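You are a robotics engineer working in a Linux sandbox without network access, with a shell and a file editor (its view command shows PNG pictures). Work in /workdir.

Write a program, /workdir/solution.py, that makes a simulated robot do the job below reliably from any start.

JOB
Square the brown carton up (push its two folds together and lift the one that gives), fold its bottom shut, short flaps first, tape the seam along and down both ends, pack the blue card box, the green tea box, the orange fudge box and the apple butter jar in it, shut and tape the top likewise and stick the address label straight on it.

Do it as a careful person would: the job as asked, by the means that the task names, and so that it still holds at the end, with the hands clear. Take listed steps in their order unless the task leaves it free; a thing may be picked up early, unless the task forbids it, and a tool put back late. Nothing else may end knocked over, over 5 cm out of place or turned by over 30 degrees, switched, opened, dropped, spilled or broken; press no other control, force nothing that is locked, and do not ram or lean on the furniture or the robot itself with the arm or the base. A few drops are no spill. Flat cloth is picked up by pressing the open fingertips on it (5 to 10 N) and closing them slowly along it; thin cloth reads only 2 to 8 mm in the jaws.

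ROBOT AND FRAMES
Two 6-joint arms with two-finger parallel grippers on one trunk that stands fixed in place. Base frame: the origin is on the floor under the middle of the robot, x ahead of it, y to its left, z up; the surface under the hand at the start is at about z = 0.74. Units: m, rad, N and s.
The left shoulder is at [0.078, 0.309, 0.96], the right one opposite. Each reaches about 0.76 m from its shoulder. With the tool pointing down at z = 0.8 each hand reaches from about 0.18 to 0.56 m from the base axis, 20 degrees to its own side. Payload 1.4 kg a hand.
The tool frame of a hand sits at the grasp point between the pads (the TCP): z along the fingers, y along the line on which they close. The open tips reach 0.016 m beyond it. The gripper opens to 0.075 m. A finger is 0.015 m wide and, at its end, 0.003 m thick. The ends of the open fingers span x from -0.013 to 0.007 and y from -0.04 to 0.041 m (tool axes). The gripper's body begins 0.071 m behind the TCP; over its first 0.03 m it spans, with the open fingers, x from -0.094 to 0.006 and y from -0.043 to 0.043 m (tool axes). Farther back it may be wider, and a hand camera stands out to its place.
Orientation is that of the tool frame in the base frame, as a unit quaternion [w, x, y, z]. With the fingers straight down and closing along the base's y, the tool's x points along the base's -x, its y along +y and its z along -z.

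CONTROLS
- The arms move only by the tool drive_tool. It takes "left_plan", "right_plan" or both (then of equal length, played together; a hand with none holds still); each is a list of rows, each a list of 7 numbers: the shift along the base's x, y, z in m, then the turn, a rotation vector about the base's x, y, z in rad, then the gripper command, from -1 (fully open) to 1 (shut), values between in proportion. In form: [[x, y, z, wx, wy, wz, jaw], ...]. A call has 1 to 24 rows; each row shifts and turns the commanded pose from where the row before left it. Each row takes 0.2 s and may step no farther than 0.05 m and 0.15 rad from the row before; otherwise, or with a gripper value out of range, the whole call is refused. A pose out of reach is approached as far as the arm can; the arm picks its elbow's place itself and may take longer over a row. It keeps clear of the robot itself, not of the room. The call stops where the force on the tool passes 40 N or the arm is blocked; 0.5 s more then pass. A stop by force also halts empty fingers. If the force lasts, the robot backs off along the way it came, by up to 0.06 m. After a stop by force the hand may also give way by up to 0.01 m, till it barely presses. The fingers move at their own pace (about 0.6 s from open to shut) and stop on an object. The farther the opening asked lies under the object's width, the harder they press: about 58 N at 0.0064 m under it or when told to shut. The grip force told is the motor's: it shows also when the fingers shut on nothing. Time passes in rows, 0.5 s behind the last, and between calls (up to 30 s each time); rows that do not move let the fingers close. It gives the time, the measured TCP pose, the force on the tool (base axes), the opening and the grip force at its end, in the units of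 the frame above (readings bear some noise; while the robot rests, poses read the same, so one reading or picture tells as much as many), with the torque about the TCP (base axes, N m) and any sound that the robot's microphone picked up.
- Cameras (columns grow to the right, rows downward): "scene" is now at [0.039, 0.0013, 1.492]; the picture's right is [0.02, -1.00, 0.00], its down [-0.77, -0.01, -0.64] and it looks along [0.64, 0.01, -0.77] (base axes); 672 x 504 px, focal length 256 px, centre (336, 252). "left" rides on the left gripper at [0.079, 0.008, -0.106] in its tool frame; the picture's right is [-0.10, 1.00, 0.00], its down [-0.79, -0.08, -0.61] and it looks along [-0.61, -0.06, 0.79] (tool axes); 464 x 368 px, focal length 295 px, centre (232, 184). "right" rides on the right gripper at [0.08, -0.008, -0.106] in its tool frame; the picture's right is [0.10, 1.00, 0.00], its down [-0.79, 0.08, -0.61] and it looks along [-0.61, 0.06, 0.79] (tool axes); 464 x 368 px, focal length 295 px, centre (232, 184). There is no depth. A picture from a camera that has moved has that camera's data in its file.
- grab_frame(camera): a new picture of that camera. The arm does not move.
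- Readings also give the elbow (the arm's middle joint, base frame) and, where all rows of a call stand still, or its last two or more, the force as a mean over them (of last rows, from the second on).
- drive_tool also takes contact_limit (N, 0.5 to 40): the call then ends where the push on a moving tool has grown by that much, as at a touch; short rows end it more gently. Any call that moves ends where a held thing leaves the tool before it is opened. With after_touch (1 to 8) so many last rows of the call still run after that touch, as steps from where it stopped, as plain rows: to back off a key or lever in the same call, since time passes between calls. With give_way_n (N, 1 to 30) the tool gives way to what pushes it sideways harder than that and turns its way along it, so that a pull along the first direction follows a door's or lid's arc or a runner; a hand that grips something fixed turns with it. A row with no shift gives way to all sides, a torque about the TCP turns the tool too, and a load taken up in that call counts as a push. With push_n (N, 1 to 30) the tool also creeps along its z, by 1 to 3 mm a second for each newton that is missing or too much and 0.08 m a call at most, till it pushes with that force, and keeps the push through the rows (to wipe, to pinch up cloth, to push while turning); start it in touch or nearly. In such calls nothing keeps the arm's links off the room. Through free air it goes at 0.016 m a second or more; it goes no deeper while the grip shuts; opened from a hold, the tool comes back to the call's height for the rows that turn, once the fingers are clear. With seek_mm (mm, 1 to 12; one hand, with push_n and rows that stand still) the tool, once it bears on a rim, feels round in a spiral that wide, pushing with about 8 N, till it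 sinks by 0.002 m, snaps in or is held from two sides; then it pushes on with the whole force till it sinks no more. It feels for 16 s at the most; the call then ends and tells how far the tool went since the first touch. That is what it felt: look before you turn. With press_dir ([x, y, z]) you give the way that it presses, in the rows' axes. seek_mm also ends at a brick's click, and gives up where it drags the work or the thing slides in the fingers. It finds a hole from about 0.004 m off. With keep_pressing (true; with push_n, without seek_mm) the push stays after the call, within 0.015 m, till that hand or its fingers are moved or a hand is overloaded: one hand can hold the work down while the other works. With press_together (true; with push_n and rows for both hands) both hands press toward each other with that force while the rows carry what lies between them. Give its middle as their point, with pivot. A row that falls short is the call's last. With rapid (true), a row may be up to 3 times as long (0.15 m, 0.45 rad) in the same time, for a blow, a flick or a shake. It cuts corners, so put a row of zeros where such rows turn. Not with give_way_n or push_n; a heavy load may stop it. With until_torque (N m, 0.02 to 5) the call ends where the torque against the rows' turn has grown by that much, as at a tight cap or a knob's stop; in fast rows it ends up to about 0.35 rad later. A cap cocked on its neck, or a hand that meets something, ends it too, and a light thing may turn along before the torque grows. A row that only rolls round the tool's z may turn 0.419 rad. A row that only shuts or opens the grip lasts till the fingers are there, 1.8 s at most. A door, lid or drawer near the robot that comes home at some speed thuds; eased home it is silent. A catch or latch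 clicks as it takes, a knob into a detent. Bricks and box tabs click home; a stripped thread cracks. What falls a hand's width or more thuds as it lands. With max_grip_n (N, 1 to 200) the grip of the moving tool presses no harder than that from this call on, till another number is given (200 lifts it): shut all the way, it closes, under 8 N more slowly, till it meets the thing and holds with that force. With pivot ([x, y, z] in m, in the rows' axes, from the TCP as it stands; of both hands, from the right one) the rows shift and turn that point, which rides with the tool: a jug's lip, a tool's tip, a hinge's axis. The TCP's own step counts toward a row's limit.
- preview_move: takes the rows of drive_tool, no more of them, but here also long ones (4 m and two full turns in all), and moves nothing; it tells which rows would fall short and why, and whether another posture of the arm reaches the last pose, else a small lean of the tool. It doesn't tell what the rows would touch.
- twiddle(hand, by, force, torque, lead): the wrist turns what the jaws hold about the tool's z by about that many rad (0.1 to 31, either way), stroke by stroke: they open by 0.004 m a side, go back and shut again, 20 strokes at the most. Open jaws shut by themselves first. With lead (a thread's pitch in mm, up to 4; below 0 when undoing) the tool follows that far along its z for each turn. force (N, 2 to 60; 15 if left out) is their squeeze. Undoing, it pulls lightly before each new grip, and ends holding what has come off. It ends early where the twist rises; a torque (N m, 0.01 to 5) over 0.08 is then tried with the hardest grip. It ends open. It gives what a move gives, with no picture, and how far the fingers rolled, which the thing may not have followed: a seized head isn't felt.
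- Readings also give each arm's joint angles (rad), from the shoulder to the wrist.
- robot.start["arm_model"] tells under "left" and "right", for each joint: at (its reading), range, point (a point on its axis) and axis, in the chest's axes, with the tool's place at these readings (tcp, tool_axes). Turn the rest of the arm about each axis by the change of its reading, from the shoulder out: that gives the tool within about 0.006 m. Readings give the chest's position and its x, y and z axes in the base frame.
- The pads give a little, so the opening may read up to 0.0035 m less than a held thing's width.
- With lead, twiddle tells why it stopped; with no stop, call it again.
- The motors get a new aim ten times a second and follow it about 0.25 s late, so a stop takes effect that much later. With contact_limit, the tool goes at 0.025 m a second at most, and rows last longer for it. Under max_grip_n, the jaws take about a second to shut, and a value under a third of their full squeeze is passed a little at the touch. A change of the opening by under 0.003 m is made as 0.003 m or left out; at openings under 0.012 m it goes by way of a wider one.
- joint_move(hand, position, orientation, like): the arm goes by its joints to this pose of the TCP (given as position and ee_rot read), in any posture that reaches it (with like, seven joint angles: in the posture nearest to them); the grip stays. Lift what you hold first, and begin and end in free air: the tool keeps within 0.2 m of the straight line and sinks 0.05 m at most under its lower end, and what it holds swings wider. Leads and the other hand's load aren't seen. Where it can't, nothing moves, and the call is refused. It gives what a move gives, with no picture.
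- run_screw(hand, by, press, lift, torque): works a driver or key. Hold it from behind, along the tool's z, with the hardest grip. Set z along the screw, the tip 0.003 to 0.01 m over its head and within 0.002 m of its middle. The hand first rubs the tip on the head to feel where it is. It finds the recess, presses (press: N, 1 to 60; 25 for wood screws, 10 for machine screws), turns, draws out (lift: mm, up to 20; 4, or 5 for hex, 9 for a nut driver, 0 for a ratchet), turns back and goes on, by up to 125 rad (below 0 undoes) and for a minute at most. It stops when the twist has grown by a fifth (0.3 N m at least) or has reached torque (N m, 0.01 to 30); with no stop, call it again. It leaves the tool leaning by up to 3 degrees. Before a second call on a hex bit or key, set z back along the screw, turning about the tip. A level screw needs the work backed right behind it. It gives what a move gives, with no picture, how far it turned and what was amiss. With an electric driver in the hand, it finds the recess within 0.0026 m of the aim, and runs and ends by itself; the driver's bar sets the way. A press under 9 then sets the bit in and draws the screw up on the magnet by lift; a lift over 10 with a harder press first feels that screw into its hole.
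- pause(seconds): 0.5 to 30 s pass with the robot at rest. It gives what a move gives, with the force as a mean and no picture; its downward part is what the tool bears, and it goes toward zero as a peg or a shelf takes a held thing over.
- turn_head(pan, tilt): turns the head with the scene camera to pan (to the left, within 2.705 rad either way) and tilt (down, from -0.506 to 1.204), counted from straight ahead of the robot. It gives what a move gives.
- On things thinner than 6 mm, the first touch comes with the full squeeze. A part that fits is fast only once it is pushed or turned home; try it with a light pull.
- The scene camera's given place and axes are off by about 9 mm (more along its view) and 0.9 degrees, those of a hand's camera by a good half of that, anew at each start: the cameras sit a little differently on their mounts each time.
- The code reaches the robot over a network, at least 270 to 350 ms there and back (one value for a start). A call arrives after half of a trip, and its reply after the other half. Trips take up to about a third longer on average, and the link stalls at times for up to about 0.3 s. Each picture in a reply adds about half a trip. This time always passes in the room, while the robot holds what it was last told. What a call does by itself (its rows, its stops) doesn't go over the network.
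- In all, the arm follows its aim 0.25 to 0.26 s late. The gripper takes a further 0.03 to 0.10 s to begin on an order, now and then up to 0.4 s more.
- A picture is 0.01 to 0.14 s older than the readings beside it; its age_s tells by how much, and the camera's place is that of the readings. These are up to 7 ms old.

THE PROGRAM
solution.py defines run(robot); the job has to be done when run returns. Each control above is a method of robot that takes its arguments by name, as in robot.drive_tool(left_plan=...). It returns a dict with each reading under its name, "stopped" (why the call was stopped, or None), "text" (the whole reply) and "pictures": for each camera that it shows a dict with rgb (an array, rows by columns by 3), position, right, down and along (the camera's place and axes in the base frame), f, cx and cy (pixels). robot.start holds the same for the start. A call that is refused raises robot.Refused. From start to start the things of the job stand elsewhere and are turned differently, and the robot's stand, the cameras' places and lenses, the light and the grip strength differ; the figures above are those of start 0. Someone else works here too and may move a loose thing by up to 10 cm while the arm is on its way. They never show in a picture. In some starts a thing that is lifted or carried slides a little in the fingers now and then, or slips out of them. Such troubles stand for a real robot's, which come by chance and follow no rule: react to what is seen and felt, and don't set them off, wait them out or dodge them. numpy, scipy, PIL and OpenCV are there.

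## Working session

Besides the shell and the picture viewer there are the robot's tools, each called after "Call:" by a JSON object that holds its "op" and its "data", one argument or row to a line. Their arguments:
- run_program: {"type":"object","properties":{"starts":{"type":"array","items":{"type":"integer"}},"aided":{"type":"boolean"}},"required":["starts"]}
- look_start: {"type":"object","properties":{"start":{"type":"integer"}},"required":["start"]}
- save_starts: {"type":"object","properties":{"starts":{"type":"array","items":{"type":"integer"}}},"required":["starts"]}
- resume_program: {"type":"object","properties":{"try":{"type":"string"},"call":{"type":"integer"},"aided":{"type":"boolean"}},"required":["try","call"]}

Start 0 reads:
time: 0.0
left_position: [0.2792, 0.4323, 0.9562]
left_ee_rot: [-0.004, 0.003, 1.0, 0.005]
left_force: [-1.0, 0.4, 0.3]
left_wrist_torque: [0.0, 0.01, 0.02]
left_finger_gap: 0.0749
left_finger_force: 0.0
left_joint angles: [-0.457, 0.091, 0.0, 1.826, 1.225, 1.583, -0.463]
left_elbow: [0.1001, 0.3191, 1.2231]
right_position: [0.3497, -0.1828, 0.957]
right_ee_rot: [0.0, 0.0, 1.0, 0.003]
right_force: [0.1, 1.1, -0.2]
right_wrist_torque: [-0.01, 0.01, -0.01]
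right_finger_gap: 0.0749
right_finger_force: 0.0
right_joint angles: [0.335, 0.312, 0.0, 1.553, 1.274, 1.566, 0.335]
right_elbow: [0.1559, -0.2672, 1.2111]
chest position: [0.0001, 0.0002, 0.9601]
chest axes: [[1.0, 0.0, 0.0], [0.0, 1.0, 0.0], [0.0, 0.0, 1.0]]
head pan, tilt: [0.016, 0.876]
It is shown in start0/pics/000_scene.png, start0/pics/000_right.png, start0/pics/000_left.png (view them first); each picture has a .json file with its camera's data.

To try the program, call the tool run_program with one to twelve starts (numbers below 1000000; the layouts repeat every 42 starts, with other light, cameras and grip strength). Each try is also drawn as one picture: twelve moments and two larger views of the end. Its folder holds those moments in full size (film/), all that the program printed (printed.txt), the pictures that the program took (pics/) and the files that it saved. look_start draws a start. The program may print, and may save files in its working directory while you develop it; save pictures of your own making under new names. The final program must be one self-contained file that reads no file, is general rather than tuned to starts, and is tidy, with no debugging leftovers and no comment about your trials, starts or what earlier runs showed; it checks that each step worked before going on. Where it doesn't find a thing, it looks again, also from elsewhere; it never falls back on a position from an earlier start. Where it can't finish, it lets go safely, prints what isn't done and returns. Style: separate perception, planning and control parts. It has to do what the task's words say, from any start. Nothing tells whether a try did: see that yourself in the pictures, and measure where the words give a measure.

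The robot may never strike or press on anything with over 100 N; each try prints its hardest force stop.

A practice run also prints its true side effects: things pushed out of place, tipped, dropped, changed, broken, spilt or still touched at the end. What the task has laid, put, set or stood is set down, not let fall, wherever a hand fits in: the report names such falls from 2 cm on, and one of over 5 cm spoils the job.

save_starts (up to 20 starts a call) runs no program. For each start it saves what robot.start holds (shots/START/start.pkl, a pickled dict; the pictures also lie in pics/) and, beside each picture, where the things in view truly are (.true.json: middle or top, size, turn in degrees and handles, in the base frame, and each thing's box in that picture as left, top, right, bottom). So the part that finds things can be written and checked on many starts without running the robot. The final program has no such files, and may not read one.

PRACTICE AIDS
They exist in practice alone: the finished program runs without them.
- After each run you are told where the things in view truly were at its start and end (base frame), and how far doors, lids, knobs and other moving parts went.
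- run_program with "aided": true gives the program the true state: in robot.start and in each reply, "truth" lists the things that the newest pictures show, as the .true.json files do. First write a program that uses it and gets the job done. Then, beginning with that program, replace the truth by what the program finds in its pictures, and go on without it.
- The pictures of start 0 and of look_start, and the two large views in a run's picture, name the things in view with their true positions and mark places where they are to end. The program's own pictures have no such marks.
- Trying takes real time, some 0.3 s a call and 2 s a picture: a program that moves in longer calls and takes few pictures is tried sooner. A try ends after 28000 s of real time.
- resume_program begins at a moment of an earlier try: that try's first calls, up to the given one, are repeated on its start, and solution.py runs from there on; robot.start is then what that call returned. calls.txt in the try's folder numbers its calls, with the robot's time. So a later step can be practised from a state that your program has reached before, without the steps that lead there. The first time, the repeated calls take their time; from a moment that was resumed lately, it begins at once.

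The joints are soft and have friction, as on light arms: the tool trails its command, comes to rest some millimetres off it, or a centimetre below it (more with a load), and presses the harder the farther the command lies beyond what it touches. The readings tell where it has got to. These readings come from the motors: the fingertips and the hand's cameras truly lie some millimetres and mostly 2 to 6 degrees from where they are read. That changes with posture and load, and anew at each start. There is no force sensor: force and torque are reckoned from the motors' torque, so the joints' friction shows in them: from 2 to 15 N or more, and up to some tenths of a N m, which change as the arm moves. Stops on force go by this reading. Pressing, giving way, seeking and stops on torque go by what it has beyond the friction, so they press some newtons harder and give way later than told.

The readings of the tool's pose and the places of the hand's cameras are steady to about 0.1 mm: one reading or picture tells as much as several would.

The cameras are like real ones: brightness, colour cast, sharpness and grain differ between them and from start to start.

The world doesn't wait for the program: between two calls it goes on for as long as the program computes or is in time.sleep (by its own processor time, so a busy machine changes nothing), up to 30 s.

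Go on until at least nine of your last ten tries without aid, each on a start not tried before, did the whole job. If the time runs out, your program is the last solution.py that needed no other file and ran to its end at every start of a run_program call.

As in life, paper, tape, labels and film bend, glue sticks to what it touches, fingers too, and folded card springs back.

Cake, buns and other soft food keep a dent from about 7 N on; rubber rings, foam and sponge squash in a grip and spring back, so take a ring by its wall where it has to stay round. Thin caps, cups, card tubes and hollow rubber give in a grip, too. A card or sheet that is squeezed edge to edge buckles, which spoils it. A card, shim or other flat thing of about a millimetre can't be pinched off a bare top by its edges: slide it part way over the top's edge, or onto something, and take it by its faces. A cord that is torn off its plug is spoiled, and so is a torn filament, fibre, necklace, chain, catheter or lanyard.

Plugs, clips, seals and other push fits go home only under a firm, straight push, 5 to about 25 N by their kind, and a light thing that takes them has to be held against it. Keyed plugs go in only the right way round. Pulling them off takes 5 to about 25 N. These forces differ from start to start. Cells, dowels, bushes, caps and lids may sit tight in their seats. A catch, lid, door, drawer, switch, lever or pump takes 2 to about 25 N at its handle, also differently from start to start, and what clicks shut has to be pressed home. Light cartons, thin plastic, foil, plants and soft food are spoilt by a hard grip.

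```bash
cd /workdir; ls -laR . | head -50; cat start0/pics/*.json
```

```text
.:
total 16
drwxr-xr-x  4 agent agent 4096 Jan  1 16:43 .
drwxr-xr-x 22 root  root  4096 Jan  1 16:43 ..
drwxr-xr-x  2 agent agent 4096 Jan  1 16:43 pics
drwxr-xr-x  3 agent agent 4096 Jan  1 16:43 start0

./pics:
total 8
drwxr-xr-x 2 agent agent 4096 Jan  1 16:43 .
drwxr-xr-x 4 agent agent 4096 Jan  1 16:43 ..

./start0:
total 12
drwxr-xr-x 3 agent agent 4096 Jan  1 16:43 .
drwxr-xr-x 4 agent agent 4096 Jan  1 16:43 ..
drwxr-xr-x 2 agent agent 4096 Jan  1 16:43 pics

./start0/pics:
total 1052
drwxr-xr-x 2 agent agent   4096 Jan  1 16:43 .
drwxr-xr-x 3 agent agent   4096 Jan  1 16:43 ..
-rw-r--r-- 1 agent agent    198 Jan  1  1970 000_left.json
-rw-r--r-- 1 agent agent 223615 Jan  1  1970 000_left.png
-rw-r--r-- 1 agent agent    197 Jan  1  1970 000_right.json
-rw-r--r-- 1 agent agent 267840 Jan  1  1970 000_right.png
-rw-r--r-- 1 agent agent    194 Jan  1  1970 000_scene.json
-rw-r--r-- 1 agent agent 560788 Jan  1  1970 000_scene.png
{"position": [0.2004, 0.4396, 1.0628], "right": [0.1008, 0.9949, 0.0093], "down": [0.7908, -0.0858, 0.606], "along": [0.6037, -0.0538, -0.7954], "f": 295.2, "cx": 232.0, "cy": 184.0, "age_s": 0.022}{"position": [0.2703, -0.192, 1.0633], "right": [-0.0996, 0.995, 0.0048], "down": [0.7863, 0.0758, 0.6132], "along": [0.6098, 0.0648, -0.7898], "f": 295.2, "cx": 232.0, "cy": 184.0, "age_s": 0.024}{"position": [0.039, 0.0013, 1.492], "right": [0.016, -0.9999, 0.0], "down": [-0.768, -0.0123, -0.6403], "along": [0.6402, 0.0102, -0.7681], "f": 256.4, "cx": 336.0, "cy": 252.0, "age_s": 0.054}
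```

View /workdir/start0/pics/000_scene.png

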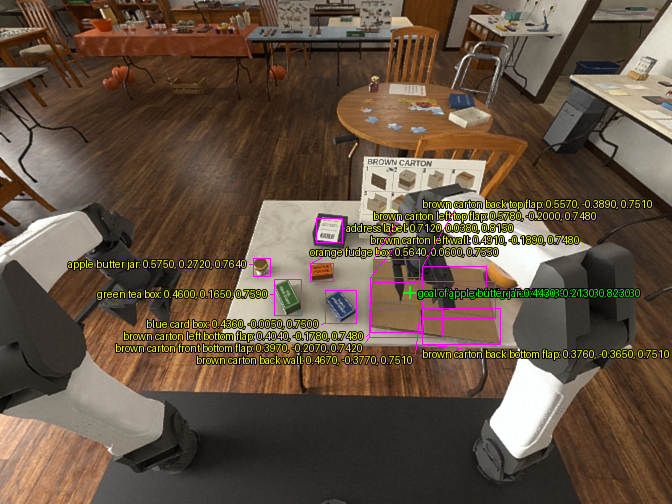

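View /workdir/start0/pics/000_right.png

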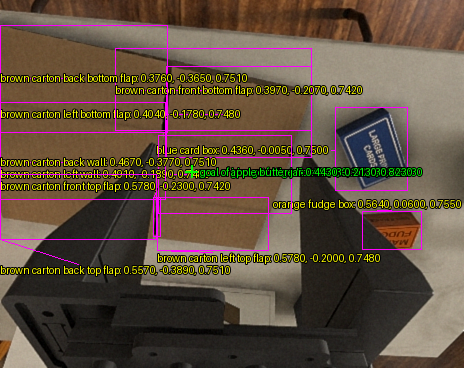

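View /workdir/start0/pics/000_left.png

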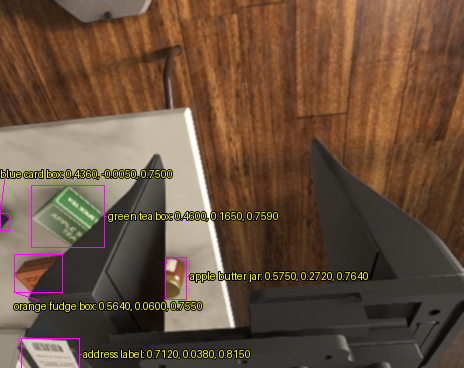

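Call:
{"op": "save_starts", "data": {
  "starts": [0,1,2,3,4,5,6,7,8,9,10,11,12,13,14,15,16,17,18,19]
}}

```text
shots/0: start.pkl, pics/000_scene.true.json, pics/000_right.true.json, pics/000_left.true.json
shots/1: start.pkl, pics/000_scene.true.json, pics/000_right.true.json, pics/000_left.true.json
shots/2: start.pkl, pics/000_scene.true.json, pics/000_right.true.json, pics/000_left.true.json
shots/3: start.pkl, pics/000_scene.true.json, pics/000_right.true.json, pics/000_left.true.json
shots/4: start.pkl, pics/000_scene.true.json, pics/000_right.true.json, pics/000_left.true.json
shots/5: start.pkl, pics/000_scene.true.json, pics/000_right.true.json, pics/000_left.true.json
shots/6: start.pkl, pics/000_scene.true.json, pics/000_right.true.json, pics/000_left.true.json
shots/7: start.pkl, pics/000_scene.true.json, pics/000_right.true.json, pics/000_left.true.json
shots/8: start.pkl, pics/000_scene.true.json, pics/000_right.true.json, pics/000_left.true.json
shots/9: start.pkl, pics/000_scene.true.json, pics/000_right.true.json, pics/000_left.true.json
shots/10: start.pkl, pics/000_scene.true.json, pics/000_right.true.json, pics/000_left.true.json
shots/11: start.pkl, pics/000_scene.true.json, pics/000_right.true.json, pics/000_left.true.json
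shots/12: start.pkl, pics/000_scene.true.json, pics/000_right.true.json, pics/000_left.true.json
shots/13: start.pkl, pics/000_scene.true.json, pics/000_right.true.json, pics/000_left.true.json
shots/14: start.pkl, pics/000_scene.true.json, pics/000_right.true.json, pics/000_left.true.json
shots/15: start.pkl, pics/000_scene.true.json, pics/000_right.true.json, pics/000_left.true.json
shots/16: start.pkl, pics/000_scene.true.json, pics/000_right.true.json, pics/000_left.true.json
shots/17: start.pkl, pics/000_scene.true.json, pics/000_right.true.json, pics/000_left.true.json
shots/18: start.pkl, pics/000_scene.true.json, pics/000_right.true.json, pics/000_left.true.json
shots/19: start.pkl, pics/000_scene.true.json, pics/000_right.true.json, pics/000_left.true.json
```

```bash
cd /workdir; nproc; free -g; python3 -c "import sys,numpy,scipy,cv2,PIL;print(sys.version,numpy.__version__,scipy.__version__,cv2.__version__,PIL.__version__)"; pip list 2>/dev/null | head -50
```

```text
2
               total        used        free      shared  buff/cache   available
Mem:               3           0           3           0           0           3
Swap:              0           0           0
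3.13.15 (main, Aug  5 2026, 12:25:43) [GCC 15.3.0] 2.3.5 1.16.1 4.12.0 12.3.0
```

```bash
cd /workdir; cat shots/0/pics/000_scene.true.json; echo; python3 -c "
import pickle
d=pickle.load(open('shots/0/start.pkl','rb'))
for k,v in d.items():
    if k=='pictures': print(k,{c:list(p.keys()) for c,p in v.items()})
    else: print(k,repr(v)[:3000])
"
```

```text
{"time_s": 0.0, "things": [{"name": "blue card box", "centre": [0.436, -0.005, 0.75], "size": [0.09, 0.058, 0.02], "yaw": 36.0, "tilt": 0, "foot_top_z": [0.74, 0.76], "box": [325, 290, 356, 323]}, {"name": "brown carton inside", "top": [0.443, -0.213, 0.823], "size": [0.208, 0.148], "yaw": -97.0}, {"name": "green tea box", "centre": [0.46, 0.165, 0.759], "size": [0.1, 0.052, 0.038], "yaw": 30.0, "tilt": 0, "foot_top_z": [0.74, 0.778], "box": [274, 279, 301, 315]}, {"name": "orange fudge box", "centre": [0.564, 0.06, 0.755], "size": [0.075, 0.048, 0.03], "yaw": -81.0, "tilt": 0, "foot_top_z": [0.74, 0.77], "box": [310, 263, 333, 281]}, {"name": "apple butter jar", "centre": [0.575, 0.272, 0.764], "size": [0.048, 0.048, 0.048], "yaw": -55.0, "tilt": 0, "foot_top_z": [0.74, 0.788], "box": [253, 258, 270, 276]}, {"name": "address label", "centre": [0.712, 0.038, 0.815], "size": [0.076, 0.114, 0.0], "yaw": -98.0, "tilt": 0, "foot_top_z": [0.814, 0.816], "box": [316, 218, 342, 242]}, {"name": "brown carton left bottom flap", "centre": [0.404, -0.178, 0.748], "handles": [[0.369, -0.199, 0.749]], "moves": "turns", "axis": [-0.13, -0.99, 0.03], "pivot": [0.445, -0.183, 0.748], "now": 0.0, "shut_open": [90.0, 0.0], "box": [370, 301, 422, 332]}, {"name": "brown carton front bottom flap", "centre": [0.397, -0.207, 0.742], "handles": [[0.369, -0.167, 0.742]], "moves": "turns", "axis": [0.13, 0.99, 0.0], "pivot": [0.437, -0.212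, 0.742], "now": 0.0, "shut_open": [90.0, 0.0], "box": [369, 309, 442, 337]}, {"name": "brown carton left wall", "centre": [0.491, -0.189, 0.748], "moves": "turns", "axis": [-0.99, 0.13, 0.0], "pivot": [0.481, -0.268, 0.749], "now": 2.0, "shut_open": [90.0, 0.0], "box": [370, 277, 421, 307]}, {"name": "brown carton back bottom flap", "centre": [0.376, -0.365, 0.751], "handles": [[0.339, -0.397, 0.751]], "moves": "turns", "axis": [-0.13, -0.99, 0.0], "pivot": [0.416, -0.371, 0.751], "now": 0.0, "shut_open": [90.0, 0.0], "box": [422, 308, 500, 344]}, {"name": "brown carton back wall", "centre": [0.467, -0.377, 0.751], "moves": "turns", "axis": [-0.99, 0.13, 0.0], "pivot": [0.452, -0.486, 0.749], "now": 178.0, "shut_open": [90.0, 0.0], "box": [419, 281, 495, 318]}, {"name": "brown carton left top flap", "centre": [0.578, -0.2, 0.748], "handles": [[0.61, -0.204, 0.748]], "moves": "turns", "axis": [0.13, 0.99, -0.03], "pivot": [0.538, -0.195, 0.748], "now": 0.0, "shut_open": [90.0, 0.0], "box": [373, 259, 419, 282]}, {"name": "brown carton front top flap", "centre": [0.578, -0.23, 0.742], "handles": [[0.61, -0.235, 0.742]], "moves": "turns", "axis": [-0.13, -0.99, 0.0], "pivot": [0.538, -0.225, 0.742], "now": 0.0, "shut_open": [90.0, 0.0]}, {"name": "brown carton back top flap", "centre": [0.557, -0.389, 0.751], "handles": [[0.589, -0.393, 0.751]], "moves": "turns", "axis": [0.13, 0.99, 0.0], "pivot": [0.517, -0.384, 0.751], "now": 0.0, "shut_open": [90.0, 0.0], "box": [422, 266, 486, 289]}]}
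stopped None
text 'time: 0.0\nleft_position: [0.2792, 0.4323, 0.9562]\nleft_ee_rot: [-0.004, 0.003, 1.0, 0.005]\nleft_force: [-1.0, 0.4, 0.3]\nleft_wrist_torque: [0.0, 0.01, 0.02]\nleft_finger_gap: 0.0749\nleft_finger_force: 0.0\nleft_joint angles: [-0.457, 0.091, 0.0, 1.826, 1.225, 1.583, -0.463]\nleft_elbow: [0.1001, 0.3191, 1.2231]\nright_position: [0.3497, -0.1828, 0.957]\nright_ee_rot: [0.0, 0.0, 1.0, 0.003]\nright_force: [0.1, 1.1, -0.2]\nright_wrist_torque: [-0.01, 0.01, -0.01]\nright_finger_gap: 0.0749\nright_finger_force: 0.0\nright_joint angles: [0.335, 0.312, 0.0, 1.553, 1.274, 1.566, 0.335]\nright_elbow: [0.1559, -0.2672, 1.2111]\nchest position: [0.0001, 0.0002, 0.9601]\nchest axes: [[1.0, 0.0, 0.0], [0.0, 1.0, 0.0], [0.0, 0.0, 1.0]]\nhead pan, tilt: [0.016, 0.876]'
time 0.0
left_position [0.2792, 0.4323, 0.9562]
left_ee_rot [-0.004, 0.003, 1.0, 0.005]
left_force [-1.0, 0.4, 0.3]
left_wrist_torque [0.0, 0.01, 0.02]
left_finger_gap 0.0749
left_finger_force 0.0
left_joint angles [-0.457, 0.091, 0.0, 1.826, 1.225, 1.583, -0.463]
left_elbow [0.1001, 0.3191, 1.2231]
right_position [0.3497, -0.1828, 0.957]
right_ee_rot [0.0, 0.0, 1.0, 0.003]
right_force [0.1, 1.1, -0.2]
right_wrist_torque [-0.01, 0.01, -0.01]
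right_finger_gap 0.0749
right_finger_force 0.0
right_joint angles [0.335, 0.312, 0.0, 1.553, 1.274, 1.566, 0.335]
right_elbow [0.1559, -0.2672, 1.2111]
chest position [0.0001, 0.0002, 0.9601]
chest axes [[1.0, 0.0, 0.0], [0.0, 1.0, 0.0], [0.0, 0.0, 1.0]]
head pan, tilt [0.016, 0.876]
pictures {'scene': ['position', 'right', 'down', 'along', 'f', 'cx', 'cy', 'age_s', 'rgb'], 'right': ['position', 'right', 'down', 'along', 'f', 'cx', 'cy', 'age_s', 'rgb'], 'left': ['position', 'right', 'down', 'along', 'f', 'cx', 'cy', 'age_s', 'rgb']}
arm_model {'left': {'at': [-0.4578, 0.09128, 0.0, 1.82596, 1.22609, 1.58371, -0.46251], 'range': [[-2.58309, 3.01942], [-1.53589, 2.05949], [0.0, 0.0], [0.03491, 3.05433], [-1.53589, 1.53589], [0.03491, 3.10669], [-2.05949, 2.05949]], 'point': [[0.06, 0.3, -0.0409], [0.078, 0.3088, 0.0], [0.078, 0.3088, 0.0], [0.0995, 0.3195, 0.2629], [0.3245, 0.4303, 0.2362], [0.3598, 0.4478, 0.1621], [0.3241, 0.4307, 0.1269]], 'axis': [[0.0, 0.0, -1.0], [-0.442, 0.897, 0.0], [0.0, 0.0, 0.0], [-0.442, 0.897, 0.0], [-0.442, 0.897, 0.0], [0.897, 0.442, -0.0016], [0.0071, -0.0108, 0.9999]], 'slides': [False, False, False, False, False, False, False], 'tcp': [0.2792, 0.4323, -0.0038], 'tool_axes': [[-1.0, 0.0047, 0.0072], [0.0047, 0.9999, 0.0108], [-0.0071, 0.0108, -0.9999]]}, 'right': {'at': [0.3351, 0.31276, 0.0, 1.55282, 1.27357, 1.56556, 0.33441], 'range': [[-2.58309, 3.01942], [-1.53589, 2.05949], [0.0, 0.0], [0.03491, 3.05433], [-1.53589, 1.53589], [0.03491, 3.10669], [-2.05949, 2.05949]], 'point': [[0.06, -0.3, -0.0409], [0.0789, -0.2934, 0.0], [0.0789, -0.2934, 0.0], [0.1556, -0.2667, 0.2512], [0.3934, -0.1838, 0.2375], [0.4309, -0.1708, 0.1635], [0.3936, -0.1836, 0.1282]], 'axis': [[0.0, 0.0, 1.0], [-0.3289, 0.9444, 0.0], [0.0, 0.0, 0.0], [-0.3289, 0.9444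, 0.0], [-0.3289, 0.9444, 0.0], [-0.9444, -0.3289, -0.0025], [0.0006, 0.0057, -1.0]], 'slides': [False, False, False, False, False, False, False], 'tcp': [0.3497, -0.1829, -0.0029], 'tool_axes': [[-1.0, -0.0008, -0.0006], [-0.0008, 1.0, 0.0057], [0.0006, 0.0057, -1.0]]}}
```

```bash
cd /workdir; mkdir -p v; cat > crop.py <<'E'
import sys,cv2
# crop.py in out x0 y0 x1 y1 scale
i,o=sys.argv[1:3]; x0,y0,x1,y1=map(int,sys.argv[3:7]); s=float(sys.argv[7])
im=cv2.imread(i)[y0:y1,x0:x1]
cv2.imwrite(o,cv2.resize(im,None,fx=s,fy=s,interpolation=cv2.INTER_CUBIC))
E
python3 - <<'E'
import cv2,numpy as np,pickle
ims=[]
for s in range(12):
    d=pickle.load(open(f'shots/{s}/start.pkl','rb'))
    im=d['pictures']['scene']['rgb'][130:380,160:560,::-1].copy()
    cv2.putText(im,str(s),(3,15),0,0.5,(0,255,255),1)
    ims.append(im)
cv2.imwrite('v/a.png',np.vstack([np.hstack(ims[i:i+3]) for i in range(0,12,3)]))
E
```

```text
(no output)
```

View /workdir/v/a.png

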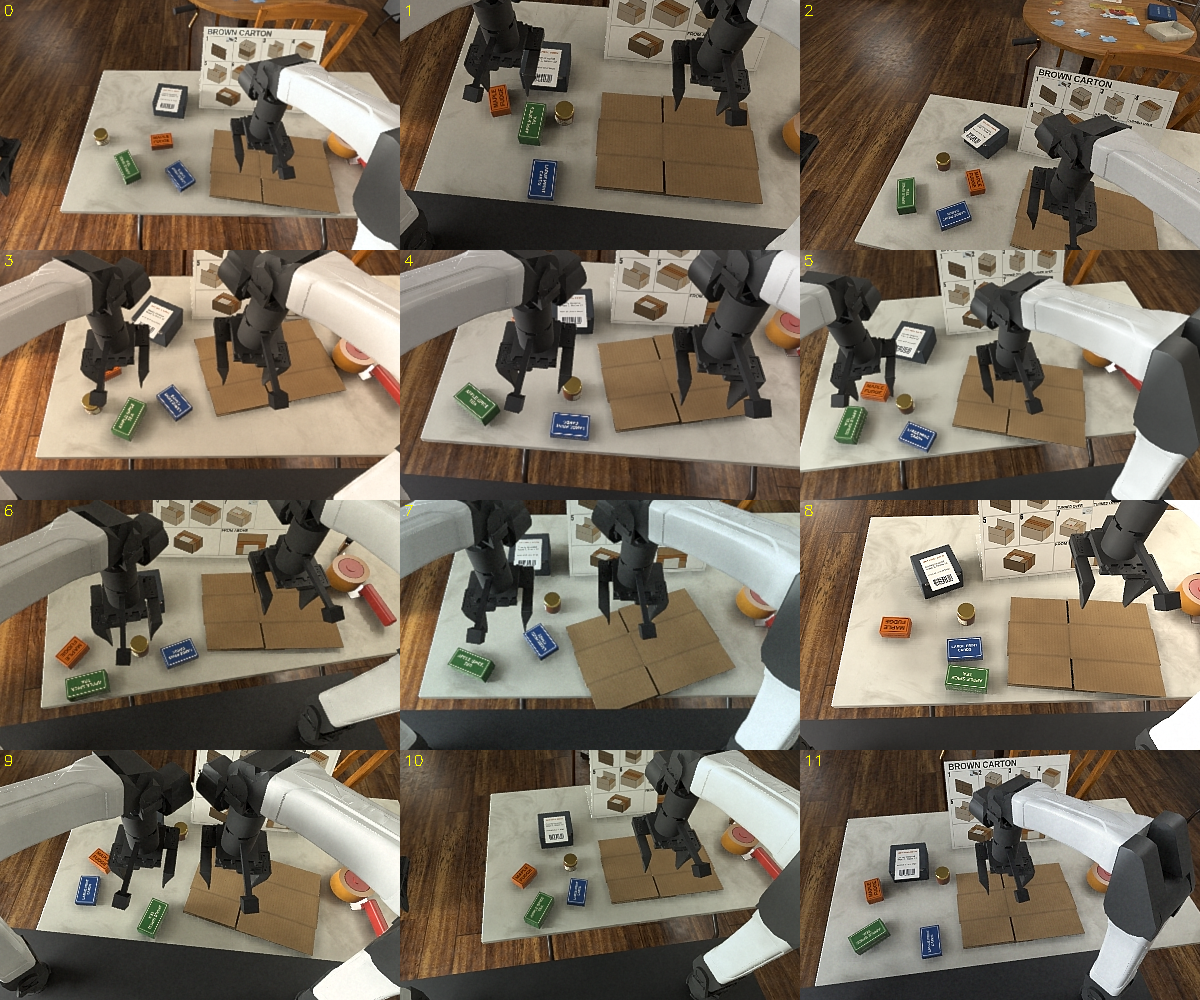

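Call:
{"op": "save_starts", "data": {
  "starts": [20,21,22,23,24,25,26,27,28,29,30,31,32,33,34,35,36,37,38,39]
}}

```text
shots/20: start.pkl, pics/000_scene.true.json, pics/000_right.true.json, pics/000_left.true.json
shots/21: start.pkl, pics/000_scene.true.json, pics/000_right.true.json, pics/000_left.true.json
shots/22: start.pkl, pics/000_scene.true.json, pics/000_right.true.json, pics/000_left.true.json
shots/23: start.pkl, pics/000_scene.true.json, pics/000_right.true.json, pics/000_left.true.json
shots/24: start.pkl, pics/000_scene.true.json, pics/000_right.true.json, pics/000_left.true.json
shots/25: start.pkl, pics/000_scene.true.json, pics/000_right.true.json, pics/000_left.true.json
shots/26: start.pkl, pics/000_scene.true.json, pics/000_right.true.json, pics/000_left.true.json
shots/27: start.pkl, pics/000_scene.true.json, pics/000_right.true.json, pics/000_left.true.json
shots/28: start.pkl, pics/000_scene.true.json, pics/000_right.true.json, pics/000_left.true.json
shots/29: start.pkl, pics/000_scene.true.json, pics/000_right.true.json, pics/000_left.true.json
shots/30: start.pkl, pics/000_scene.true.json, pics/000_right.true.json, pics/000_left.true.json
shots/31: start.pkl, pics/000_scene.true.json, pics/000_right.true.json, pics/000_left.true.json
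shots/32: start.pkl, pics/000_scene.true.json, pics/000_right.true.json, pics/000_left.true.json
shots/33: start.pkl, pics/000_scene.true.json, pics/000_right.true.json, pics/000_left.true.json
shots/34: start.pkl, pics/000_scene.true.json, pics/000_right.true.json, pics/000_left.true.json
shots/35: start.pkl, pics/000_scene.true.json, pics/000_right.true.json, pics/000_left.true.json
shots/36: start.pkl, pics/000_scene.true.json, pics/000_right.true.json, pics/000_left.true.json
shots/37: start.pkl, pics/000_scene.true.json, pics/000_right.true.json, pics/000_left.true.json
shots/38: start.pkl, pics/000_scene.true.json, pics/000_right.true.json, pics/000_left.true.json
shots/39: start.pkl, pics/000_scene.true.json, pics/000_right.true.json, pics/000_left.true.json
```

Call:
{"op": "save_starts", "data": {
  "starts": [40,41,42,43,44,45]
}}

```text
shots/40: start.pkl, pics/000_scene.true.json, pics/000_right.true.json, pics/000_left.true.json
shots/41: start.pkl, pics/000_scene.true.json, pics/000_right.true.json, pics/000_left.true.json
shots/42: start.pkl, pics/000_scene.true.json, pics/000_right.true.json, pics/000_left.true.json
shots/43: start.pkl, pics/000_scene.true.json, pics/000_right.true.json, pics/000_left.true.json
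shots/44: start.pkl, pics/000_scene.true.json, pics/000_right.true.json, pics/000_left.true.json
shots/45: start.pkl, pics/000_scene.true.json, pics/000_right.true.json, pics/000_left.true.json
```

```bash
cd /workdir; cat > tab.py <<'E'
import json,glob,pickle
names=set()
for s in range(46):
    T={}
    for f in glob.glob(f'shots/{s}/pics/*.true.json'):
        for t in json.load(open(f))['things']: T[t['name']]=t
    names|=set(T)
    d=pickle.load(open(f'shots/{s}/start.pkl','rb'))
    def g(n):
        t=T.get(n)
        if not t: return '-'
        c=t.get('centre') or t.get('top')
        return '%.2f,%.2f,%d'%(c[0],c[1],t.get('yaw',0))
    c=T.get('brown carton inside',{})
    print(s,'z',c.get('top',[0,0,0])[2],c.get('size'),'C',g('brown carton inside'),'L',g('address label'),'T',[g(n) for n in T if 'tape' in n],'B',g('blue card box'),'G',g('green tea box'),'O',g('orange fudge box'),'J',g('apple butter jar'))
print(names)
E
python3 tab.py
```

```text
0 z 0.823 [0.208, 0.148] C 0.44,-0.21,-97 L 0.71,0.04,-98 T [] B 0.44,-0.01,36 G 0.46,0.17,30 O 0.56,0.06,-81 J 0.57,0.27,-55
1 z 0.823 [0.208, 0.148] C 0.33,-0.12,-90 L 0.52,0.14,-90 T [] B 0.24,0.11,-179 G 0.38,0.15,-2 O 0.44,0.25,19 J 0.41,0.08,-105
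2 z 0.823 [0.208, 0.148] C 0.42,-0.14,-97 L 0.67,0.13,-122 T [] B 0.39,0.15,123 G 0.42,0.30,22 O 0.51,0.11,-155 J 0.56,0.23,166
3 z 0.823 [0.208, 0.148] C 0.43,-0.20,-79 L 0.60,0.06,-120 T [] B 0.36,-0.00,37 G 0.31,0.12,-23 O 0.46,0.20,121 J 0.35,0.22,-108
4 z 0.823 [0.208, 0.148] C 0.43,-0.14,-78 L 0.63,0.07,-84 T [] B 0.32,0.05,89 G 0.36,0.28,-124 O 0.62,0.20,-133 J 0.42,0.05,-8
5 z 0.823 [0.208, 0.148] C 0.40,-0.10,-107 L 0.62,0.14,-112 T [] B 0.32,0.12,-119 G 0.38,0.31,168 O 0.48,0.25,-106 J 0.42,0.16,43
6 z 0.823 [0.208, 0.148] C 0.38,-0.26,-98 L 0.47,0.01,-90 T [] B 0.31,-0.07,102 G 0.25,0.18,96 O 0.35,0.22,136 J 0.34,0.04,-178
7 z 0.823 [0.208, 0.148] C 0.28,-0.13,-71 L 0.62,0.14,-89 T [] B 0.37,0.10,35 G 0.30,0.27,-112 O 0.53,0.23,-102 J 0.48,0.07,149
8 z 0.823 [0.208, 0.148] C 0.34,-0.19,-96 L 0.56,0.09,-69 T [] B 0.36,0.03,-87 G 0.27,0.02,81 O 0.42,0.21,86 J 0.45,0.02,-160
9 z 0.823 [0.208, 0.148] C 0.34,-0.14,-104 L 0.52,0.14,-90 T [] B 0.32,0.28,4 G 0.25,0.07,162 O 0.42,0.26,-122 J 0.56,0.02,24
10 z 0.823 [0.208, 0.148] C 0.42,-0.27,-90 L 0.61,-0.01,-90 T [] B 0.39,-0.06,-15 G 0.34,0.07,-33 O 0.47,0.11,-42 J 0.50,-0.05,-80
11 z 0.823 [0.208, 0.148] C 0.33,-0.12,-90 L 0.52,0.14,-90 T [] B 0.27,0.08,3 G 0.30,0.26,120 O 0.46,0.26,13 J 0.49,0.03,107
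12 z 0.823 [0.208, 0.148] C 0.44,-0.29,-120 L 0.66,0.06,-86 T [] B 0.51,-0.11,143 G 0.41,0.08,163 O 0.58,0.20,98 J 0.57,0.01,30
13 z 0.823 [0.208, 0.148] C 0.37,-0.29,-96 L 0.64,-0.07,-90 T [] B 0.38,-0.10,-16 G 0.36,0.04,34 O 0.54,0.02,145 J 0.48,-0.09,29
14 z 0.823 [0.208, 0.148] C 0.30,-0.17,-70 L 0.61,0.02,-98 T [] B 0.29,0.03,-151 G 0.36,0.16,-135 O 0.48,0.13,-87 J 0.58,0.15,160
15 z 0.823 [0.208, 0.148] C 0.38,-0.17,-93 L 0.61,0.09,-90 T [] B 0.36,0.01,-118 G 0.40,0.16,-46 O 0.50,0.21,-103 J 0.52,-0.00,96
16 z 0.823 [0.208, 0.148] C 0.47,-0.12,-119 L 0.65,0.09,-88 T [] B 0.35,0.07,-21 G 0.43,0.23,7 O 0.62,0.24,-82 J 0.47,0.09,-114
17 z 0.823 [0.208, 0.148] C 0.26,-0.06,-78 L 0.48,0.13,-100 T [] B 0.37,0.15,-139 G 0.26,0.29,43 O 0.42,0.27,51 J 0.52,0.25,12
18 z 0.823 [0.208, 0.148] C 0.48,-0.30,-85 L 0.71,0.05,-76 T [] B 0.40,-0.10,-143 G 0.54,0.01,-171 O 0.42,0.09,84 J 0.61,-0.11,155
19 z 0.823 [0.208, 0.148] C 0.40,-0.17,-87 L 0.56,0.14,-90 T ['0.43,-0.54,10'] B 0.43,0.14,-100 G 0.30,0.18,10 O 0.44,0.26,123 J 0.61,0.02,136
20 z 0.823 [0.208, 0.148] C 0.42,-0.15,-107 L 0.62,0.13,-53 T [] B 0.46,0.04,180 G 0.34,0.18,-122 O 0.45,0.16,-75 J 0.65,-0.03,118
21 z 0.823 [0.208, 0.148] C 0.36,-0.12,-107 L 0.53,0.13,-86 T ['0.38,-0.50,-10'] B 0.22,-0.05,-12 G 0.38,0.19,10 O 0.39,0.31,-46 J 0.42,0.09,-20
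22 z 0.823 [0.208, 0.148] C 0.28,-0.04,-91 L 0.49,0.23,-62 T [] B 0.55,0.07,-60 G 0.28,0.26,98 O 0.36,0.28,-93 J 0.38,0.18,180
23 z 0.823 [0.208, 0.148] C 0.32,-0.27,-91 L 0.52,0.06,-58 T [] B 0.36,-0.06,-167 G 0.39,0.04,4 O 0.56,-0.06,156 J 0.36,0.21,31
24 z 0.823 [0.208, 0.148] C 0.38,-0.17,-90 L 0.56,0.09,-90 T ['0.43,-0.59,10'] B 0.33,0.07,-39 G 0.32,0.17,1 O 0.43,0.18,-104 J 0.55,-0.02,84
25 z 0.823 [0.208, 0.148] C 0.31,-0.08,-88 L 0.47,0.24,-98 T [] B 0.26,0.18,141 G 0.35,0.32,-76 O 0.37,0.18,-71 J 0.45,0.12,153
26 z 0.823 [0.208, 0.148] C 0.40,-0.26,-79 L 0.70,0.07,-64 T [] B 0.60,0.08,91 G 0.48,0.04,-143 O 0.57,0.21,-106 J 0.54,-0.07,-97
27 z 0.823 [0.208, 0.148] C 0.34,-0.12,-115 L 0.52,0.12,-87 T [] B 0.28,0.28,146 G 0.41,0.25,-149 O 0.36,0.11,156 J 0.26,0.06,111
28 z 0.823 [0.208, 0.148] C 0.36,-0.08,-84 L 0.58,0.16,-97 T [] B 0.30,0.11,-22 G 0.36,0.31,104 O 0.46,0.25,17 J 0.42,0.10,-135
29 z 0.823 [0.208, 0.148] C 0.24,-0.12,-84 L 0.56,0.14,-62 T [] B 0.27,0.08,166 G 0.32,0.19,52 O 0.44,0.20,70 J 0.40,0.07,-46
30 z 0.823 [0.208, 0.148] C 0.33,-0.07,-90 L 0.52,0.19,-90 T [] B 0.26,0.13,38 G 0.28,0.23,-4 O 0.36,0.11,105 J 0.35,0.32,160
31 z 0.823 [0.208, 0.148] C 0.34,-0.07,-109 L 0.50,0.24,-110 T [] B 0.24,0.12,-93 G 0.25,0.26,87 O 0.36,0.22,34 J 0.47,0.11,90
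32 z 0.823 [0.208, 0.148] C 0.36,-0.20,-66 L 0.69,0.05,-111 T [] B 0.36,-0.01,18 G 0.41,0.14,170 O 0.54,0.22,-158 J 0.59,0.02,121
33 z 0.823 [0.208, 0.148] C 0.31,-0.17,-87 L 0.47,0.18,-62 T [] B 0.31,0.07,-5 G 0.34,0.20,34 O 0.54,-0.01,-173 J 0.41,0.02,-83
34 z 0.823 [0.208, 0.148] C 0.36,-0.13,-74 L 0.56,0.09,-97 T ['0.41,-0.52,6'] B 0.32,0.08,-180 G 0.37,0.18,150 O 0.50,0.20,-178 J 0.46,0.07,171
35 z 0.823 [0.208, 0.148] C 0.33,-0.07,-90 L 0.52,0.19,-90 T [] B 0.27,0.15,66 G 0.24,0.27,-148 O 0.37,0.32,-33 J 0.44,0.08,-91
36 z 0.823 [0.208, 0.148] C 0.27,-0.20,-72 L 0.53,0.15,-112 T [] B 0.39,-0.00,-173 G 0.30,0.28,173 O 0.41,0.18,103 J 0.40,0.09,162
37 z 0.823 [0.208, 0.148] C 0.31,-0.23,-70 L 0.53,0.16,-96 T [] B 0.33,0.03,-52 G 0.39,0.22,-176 O 0.43,0.14,164 J 0.45,0.01,122
38 z 0.823 [0.208, 0.148] C 0.46,-0.14,-103 L 0.65,0.11,-66 T [] B 0.37,0.05,-157 G 0.47,0.18,-91 O 0.51,0.06,-4 J 0.66,-0.01,-146
39 z 0.823 [0.208, 0.148] C 0.38,-0.12,-90 L 0.56,0.14,-90 T [] B 0.43,0.10,-94 G 0.39,0.20,-10 O 0.40,0.29,135 J 0.59,-0.03,-81
40 z 0.823 [0.208, 0.148] C 0.33,-0.18,-87 L 0.53,0.06,-67 T [] B 0.31,0.03,-135 G 0.30,0.24,-145 O 0.45,0.24,-52 J 0.41,0.08,49
41 z 0.823 [0.208, 0.148] C 0.37,-0.26,-76 L 0.58,-0.00,-80 T [] B 0.33,-0.01,-173 G 0.37,0.12,117 O 0.46,-0.00,-133 J 0.61,0.16,105
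42 z 0.823 [0.208, 0.148] C 0.44,-0.21,-97 L 0.71,0.04,-98 T [] B 0.44,-0.01,36 G 0.46,0.17,30 O 0.56,0.06,-81 J 0.57,0.27,-55
43 z 0.823 [0.208, 0.148] C 0.33,-0.12,-90 L 0.52,0.14,-90 T [] B 0.24,0.11,-179 G 0.38,0.15,-2 O 0.44,0.25,19 J 0.41,0.08,-105
44 z 0.823 [0.208, 0.148] C 0.42,-0.14,-97 L 0.67,0.13,-122 T [] B 0.39,0.15,123 G 0.42,0.30,22 O 0.51,0.11,-155 J 0.56,0.23,166
45 z 0.823 [0.208, 0.148] C 0.43,-0.20,-79 L 0.60,0.06,-120 T [] B 0.36,-0.00,37 G 0.31,0.12,-23 O 0.46,0.20,121 J 0.35,0.22,-108
{'brown carton back bottom flap', 'brown carton back top flap', 'red tape gun', 'blue card box', 'brown carton front bottom flap', 'brown carton left bottom flap', 'brown carton left wall', 'brown carton back wall', 'brown carton left top flap', 'apple butter jar', 'label feeder', 'green tea box', 'brown carton front top flap', 'address label', 'brown carton', 'orange fudge box', 'brown carton inside', 'leaflet'}
```

```bash
cd /workdir; python3 - <<'E'
import json,glob
seen={}
for s in range(42):
    for f in glob.glob(f'shots/{s}/pics/*.true.json'):
        for t in json.load(open(f))['things']:
            if t['name'] in ('red tape gun','label feeder','brown carton','leaflet'):
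                seen.setdefault(t['name'],[]).append((s,f.split('_')[-1][:5],t))
for k,v in seen.items():
    print(k,len(v))
    for x in v[:5]: print('  ',x)
E
cat > solution.py <<'E'
import numpy as np
def run(robot):
    r=robot.joint_move(hand='right',position=[0.25,-0.45,1.05],orientation=[0,0,1,0])
    print(r['text'])
    r=robot.joint_move(hand='left',position=[0.25,0.45,1.05],orientation=[0,0,1,0])
    r=robot.grab_frame(camera='scene')
    print(r['text'])
    print(r.get('truth'))
    print([m for m in dir(robot) if not m.startswith('_')])
E
```

```text
brown carton 45
   (1, 'scene', {'name': 'brown carton', 'centre': [0.37, -0.12, 0.742], 'size': [0.22, 0.101, 0.004], 'yaw': -90.0, 'tilt': 0, 'foot_top_z': [0.74, 0.743]})
   (1, 'right', {'name': 'brown carton', 'centre': [0.37, -0.12, 0.742], 'size': [0.22, 0.101, 0.004], 'yaw': -90.0, 'tilt': 0, 'foot_top_z': [0.74, 0.743]})
   (1, 'left.', {'name': 'brown carton', 'centre': [0.37, -0.12, 0.742], 'size': [0.22, 0.101, 0.004], 'yaw': -90.0, 'tilt': 0, 'foot_top_z': [0.74, 0.743], 'box': [25, 29, 79, 127]})
   (3, 'scene', {'name': 'brown carton', 'centre': [0.475, -0.194, 0.742], 'size': [0.22, 0.101, 0.004], 'yaw': -79.0, 'tilt': 0, 'foot_top_z': [0.74, 0.743]})
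   (3, 'right', {'name': 'brown carton', 'centre': [0.475, -0.194, 0.742], 'size': [0.22, 0.101, 0.004], 'yaw': -79.0, 'tilt': 0, 'foot_top_z': [0.74, 0.743]})
label feeder 72
   (1, 'scene', {'name': 'label feeder', 'centre': [0.541, 0.14, 0.777], 'size': [0.12, 0.118, 0.075], 'yaw': -90.0, 'tilt': 0, 'foot_top_z': [0.74, 0.815], 'box': [279, 171, 331, 223]})
   (1, 'right', {'name': 'label feeder', 'centre': [0.541, 0.14, 0.777], 'size': [0.12, 0.118, 0.075], 'yaw': -90.0, 'tilt': 0, 'foot_top_z': [0.74, 0.815], 'box': [390, 179, 464, 274]})
   (1, 'left.', {'name': 'label feeder', 'centre': [0.541, 0.14, 0.777], 'size': [0.12, 0.118, 0.075], 'yaw': -90.0, 'tilt': 0, 'foot_top_z': [0.74, 0.815], 'box': [160, 156, 269, 261]})
   (3, 'scene', {'name': 'label feeder', 'centre': [0.624, 0.05, 0.777], 'size': [0.12, 0.118, 0.075], 'yaw': -120.0, 'tilt': 0, 'foot_top_z': [0.74, 0.815], 'box': [291, 175, 343, 228]})
   (3, 'right', {'name': 'label feeder', 'centre': [0.624, 0.05, 0.777], 'size': [0.12, 0.118, 0.075], 'yaw': -120.0, 'tilt': 0, 'foot_top_z': [0.74, 0.815], 'box': [264, 202, 300, 277]})
leaflet 30
   (8, 'scene', {'name': 'leaflet', 'centre': [0.696, -0.228, 0.873], 'size': [0.42, 0.193, 0.265], 'yaw': -84.0, 'tilt': 0, 'foot_top_z': [0.74, 1.005], 'box': [335, 87, 480, 211]})
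   (8, 'right', {'name': 'leaflet', 'centre': [0.696, -0.228, 0.873], 'size': [0.42, 0.193, 0.265], 'yaw': -84.0, 'tilt': 0, 'foot_top_z': [0.74, 1.005], 'box': [118, 220, 297, 365]})
   (8, 'left.', {'name': 'leaflet', 'centre': [0.696, -0.228, 0.873], 'size': [0.42, 0.193, 0.265], 'yaw': -84.0, 'tilt': 0, 'foot_top_z': [0.74, 1.005], 'box': [0, 302, 36, 333]})
   (11, 'scene', {'name': 'leaflet', 'centre': [0.709, -0.22, 0.873], 'size': [0.42, 0.193, 0.265], 'yaw': -90.0, 'tilt': 0, 'foot_top_z': [0.74, 1.005], 'box': [304, 134, 430, 229]})
   (11, 'right', {'name': 'leaflet', 'centre': [0.709, -0.22, 0.873], 'size': [0.42, 0.193, 0.265], 'yaw': -90.0, 'tilt': 0, 'foot_top_z': [0.74, 1.005], 'box': [0, 245, 304, 368]})
red tape gun 12
   (19, 'scene', {'name': 'red tape gun', 'centre': [0.434, -0.536, 0.769], 'size': [0.307, 0.125, 0.058], 'yaw': 10.0, 'tilt': 0, 'foot_top_z': [0.74, 0.798], 'handles': [[0.345, -0.569, 0.769]], 'box': [468, 152, 511, 219]})
   (19, 'right', {'name': 'red tape gun', 'centre': [0.434, -0.536, 0.769], 'size': [0.307, 0.125, 0.058], 'yaw': 10.0, 'tilt': 0, 'foot_top_z': [0.74, 0.798], 'handles': [[0.345, -0.569, 0.769]]})
   (19, 'left.', {'name': 'red tape gun', 'centre': [0.434, -0.536, 0.769], 'size': [0.307, 0.125, 0.058], 'yaw': 10.0, 'tilt': 0, 'foot_top_z': [0.74, 0.798], 'handles': [[0.345, -0.569, 0.769]]})
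   (21, 'scene', {'name': 'red tape gun', 'centre': [0.381, -0.504, 0.769], 'size': [0.307, 0.125, 0.058], 'yaw': -10.0, 'tilt': 0, 'foot_top_z': [0.74, 0.798], 'handles': [[0.286, -0.505, 0.769]], 'box': [517, 240, 577, 322]})
   (21, 'right', {'name': 'red tape gun', 'centre': [0.381, -0.504, 0.769], 'size': [0.307, 0.125, 0.058], 'yaw': -10.0, 'tilt': 0, 'foot_top_z': [0.74, 0.798], 'handles': [[0.286, -0.505, 0.769]]})
```

Call:
{"op": "run_program", "data": {
  "starts": [1],
  "aided": true
}}

```text
start 1: the program crashed; ended at 0 s after 1 calls; force stops 0; side effects: none; picture: runs/004_start1/film.png
truly, at the start (base frame, m): brown carton middle [0.37, -0.12, 0.742], turned -90.0 degrees; blue card box middle [0.244, 0.107, 0.75], turned -179.0 degrees; brown carton inside top [0.325, -0.12, 0.823], turned -90.0 degrees; green tea box middle [0.381, 0.152, 0.759], turned -2.0 degrees; orange fudge box middle [0.44, 0.25, 0.755], turned 19.0 degrees; apple butter jar middle [0.415, 0.077, 0.764], turned -105.0 degrees; address label middle [0.515, 0.14, 0.815], turned -90.0 degrees; brown carton back wall middle [0.37, -0.28, 0.751], turned to 178.0 degrees (shut 90.0, open 0.0); brown carton left wall middle [0.37, -0.09, 0.748], turned to 2.0 degrees (shut 90.0, open 0.0); brown carton front bottom flap middle [0.279, -0.12, 0.742], turned to 0.0 degrees (shut 90.0, open 0.0); brown carton back bottom flap middle [0.279, -0.28, 0.751], turned to 0.0 degrees (shut 90.0, open 0.0); brown carton left bottom flap middle [0.283, -0.09, 0.748], turned to 0.0 degrees (shut 90.0, open 0.0); brown carton front top flap middle [0.461, -0.12, 0.742], turned to 0.0 degrees (shut 90.0, open 0.0); brown carton back top flap middle [0.461,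 -0.28, 0.751], turned to 0.0 degrees (shut 90.0, open 0.0); brown carton left top flap middle [0.457, -0.09, 0.748], turned to 0.0 degrees (shut 90.0, open 0.0); label feeder middle [0.541, 0.14, 0.777], turned -90.0 degrees
truly, at the end (base frame, m): brown carton middle [0.37, -0.12, 0.742], turned -90.0 degrees; blue card box middle [0.244, 0.107, 0.75], turned -179.0 degrees; brown carton inside top [0.325, -0.12, 0.823], turned -90.0 degrees; green tea box middle [0.381, 0.152, 0.759], turned -2.0 degrees; orange fudge box middle [0.44, 0.25, 0.755], turned 19.0 degrees; apple butter jar middle [0.415, 0.077, 0.764], turned -105.0 degrees; address label middle [0.515, 0.14, 0.815], turned -90.0 degrees; brown carton back wall middle [0.37, -0.28, 0.751], turned to 178.0 degrees (shut 90.0, open 0.0); brown carton left wall middle [0.37, -0.09, 0.748], turned to 2.0 degrees (shut 90.0, open 0.0); brown carton front bottom flap middle [0.279, -0.12, 0.742], turned to 0.0 degrees (shut 90.0, open 0.0); brown carton back bottom flap middle [0.279, -0.28, 0.751], turned to 0.0 degrees (shut 90.0, open 0.0); brown carton left bottom flap middle [0.283, -0.09, 0.748], turned to 0.0 degrees (shut 90.0, open 0.0); brown carton front top flap middle [0.461, -0.12, 0.742], turned to 0.0 degrees (shut 90.0, open 0.0); brown carton back top flap middle [0.461, -0.28, 0.751], turned to 0.0 degrees (shut 90.0, open 0.0); brown carton left top flap middle [0.457, -0.09, 0.748], turned to 0.0 degrees (shut 90.0, open 0.0); label feeder middle [0.541, 0.14, 0.777], turned -90.0 degrees
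truly, parts that move: brown carton back wall turns from 90 (shut) to 0 (open) degrees: 178 at the start, 178 to 178 on the way, 178 at the end; brown carton left wall turns from 90 (shut) to 0 (open) degrees: 2 at the start, 2 to 2 on the way, 2 at the end; brown carton front bottom flap turns from 90 (shut) to 0 (open) degrees: 0 at the start, 0 to 0 on the way, 0 at the end; brown carton back bottom flap turns from 90 (shut) to 0 (open) degrees: 0 at the start, 0 to 0 on the way, 0 at the end; brown carton left bottom flap turns from 90 (shut) to 0 (open) degrees: 0 at the start, 0 to 0 on the way, 0 at the end; brown carton front top flap turns from 90 (shut) to 0 (open) degrees: 0 at the start, 0 to 0 on the way, 0 at the end; brown carton back top flap turns from 90 (shut) to 0 (open) degrees: 0 at the start, 0 to 0 on the way, 0 at the end; brown carton left top flap turns from 90 (shut) to 0 (open) degrees: 0 at the start, 0 to 0 on the way, 0 at the end
Traceback (most recent call last):
  File "solution.py", line 3, in run
    r=robot.joint_move(hand='right',position=[0.25,-0.45,1.05],orientation=[0,0,1,0])
Refused: it found no way there; nothing moved
```

```bash
cd /workdir; cat > kin.py <<'E'
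import numpy as np, pickle
from scipy.spatial.transform import Rotation as Rot
J=[0,1,3,4,5,6]
def rotv(v):
    v=np.asarray(v,float); a=np.linalg.norm(v)
    if a<1e-12: return np.eye(3)
    k=v/a; K=np.array([[0,-k[2],k[1]],[k[2],0,-k[0]],[-k[1],k[0],0]])
    return np.eye(3)+np.sin(a)*K+(1-np.cos(a))*K@K
def logr(R): return Rot.from_matrix(R).as_rotvec()
def q2R(q): return Rot.from_quat([q[1],q[2],q[3],q[0]]).as_matrix()
def R2q(R):
    q=Rot.from_matrix(R).as_quat(); return [float(q[3]),float(q[0]),float(q[1]),float(q[2])]
class Arm:
    def __init__(s,m,chest):
        s.at=np.array(m['at'])[J]; s.rng=np.array(m['range'])[J]
        s.pt=np.array(m['point'])[J]+chest; s.ax=np.array(m['axis'])[J]
        s.ax/=np.linalg.norm(s.ax,axis=1)[:,None]
        s.tcp=np.array(m['tcp'])+chest
        s.R=Rot.from_matrix(np.array(m['tool_axes']).T).as_matrix()
    def fk(s,q,full=False):
        R=np.eye(3); t=np.zeros(3); P=[];A=[]
        for i in range(6):
            p=R@s.pt[i]+t; a=R@s.ax[i]; P.append(p);A.append(a)
            Q=rotv(a*(q[i]-s.at[i])); R=Q@R; t=Q@(t-p)+p
        p=R@s.tcp+t
        return (p,R@s.R,np.array(P),np.array(A)) if full else (p,R@s.R)
    def ik(s,p,R,q0,it=60):
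        q=np.array(q0,float)
        for _ in range(it):
            pp,RR,P,A=s.fk(q,True)
            e=np.r_[p-pp,0.3*logr(R@RR.T)]
            if np.linalg.norm(e)<1e-4: break
            Jm=np.vstack([np.cross(A,pp-P).T,0.3*A.T])
            dq=Jm.T@np.linalg.solve(Jm@Jm.T+1e-4*np.eye(6),e)
            dq*=min(1,0.4/np.abs(dq).max())
            q=np.clip(q+dq,s.rng[:,0],s.rng[:,1])
        return q,np.linalg.norm(e)
def load(s=0):
    d=pickle.load(open(f'/workdir/shots/{s}/start.pkl','rb'))
    return {h:Arm(d['arm_model'][h],np.array(d['chest position'])) for h in('left','right')}
if __name__=='__main__':
    np.set_printoptions(precision=4,suppress=True)
    A=load()
    for h in A:
        a=A[h]
        p,R,P,X=a.fk([0,0,np.pi/2,0,np.pi/2,0],True); print(h,p);print(R);print(P);print(X)
E
python3 kin.py; ls runs/004_start1; cat runs/004_start1/calls.txt
```

```text
left [0.5654 0.3002 1.2402]
[[ 0.0001  0.      1.    ]
 [ 0.      1.     -0.    ]
 [-1.      0.      0.0001]]
[[0.0601 0.3002 0.9192]
 [0.0801 0.3001 0.9601]
 [0.0801 0.3002 1.2241]
 [0.3251 0.3002 1.2841]
 [0.3991 0.3003 1.3237]
 [0.4344 0.3003 1.2841]]
[[ 0.      0.     -1.    ]
 [-0.      1.      0.    ]
 [-0.      1.      0.    ]
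 [-0.      1.      0.    ]
 [-0.0001 -0.      1.    ]
 [-1.      0.0001 -0.0001]]
right [ 0.5654 -0.2998  1.2402]
[[-0.      0.      1.    ]
 [-0.0001  1.     -0.    ]
 [-1.     -0.0001 -0.    ]]
[[ 0.0601 -0.2998  0.9192]
 [ 0.0801 -0.2998  0.9601]
 [ 0.0801 -0.2998  1.2241]
 [ 0.3251 -0.2997  1.2842]
 [ 0.3992 -0.2998  1.3237]
 [ 0.4344 -0.2998  1.2841]]
[[ 0.      0.      1.    ]
 [-0.      1.      0.    ]
 [-0.      1.     -0.    ]
 [-0.      1.      0.    ]
 [ 0.0001  0.     -1.    ]
 [ 1.     -0.     -0.    ]]
film
film.png
pics
printed.txt
solution.pycat: runs/004_start1/calls.txt: No such file or directory
```

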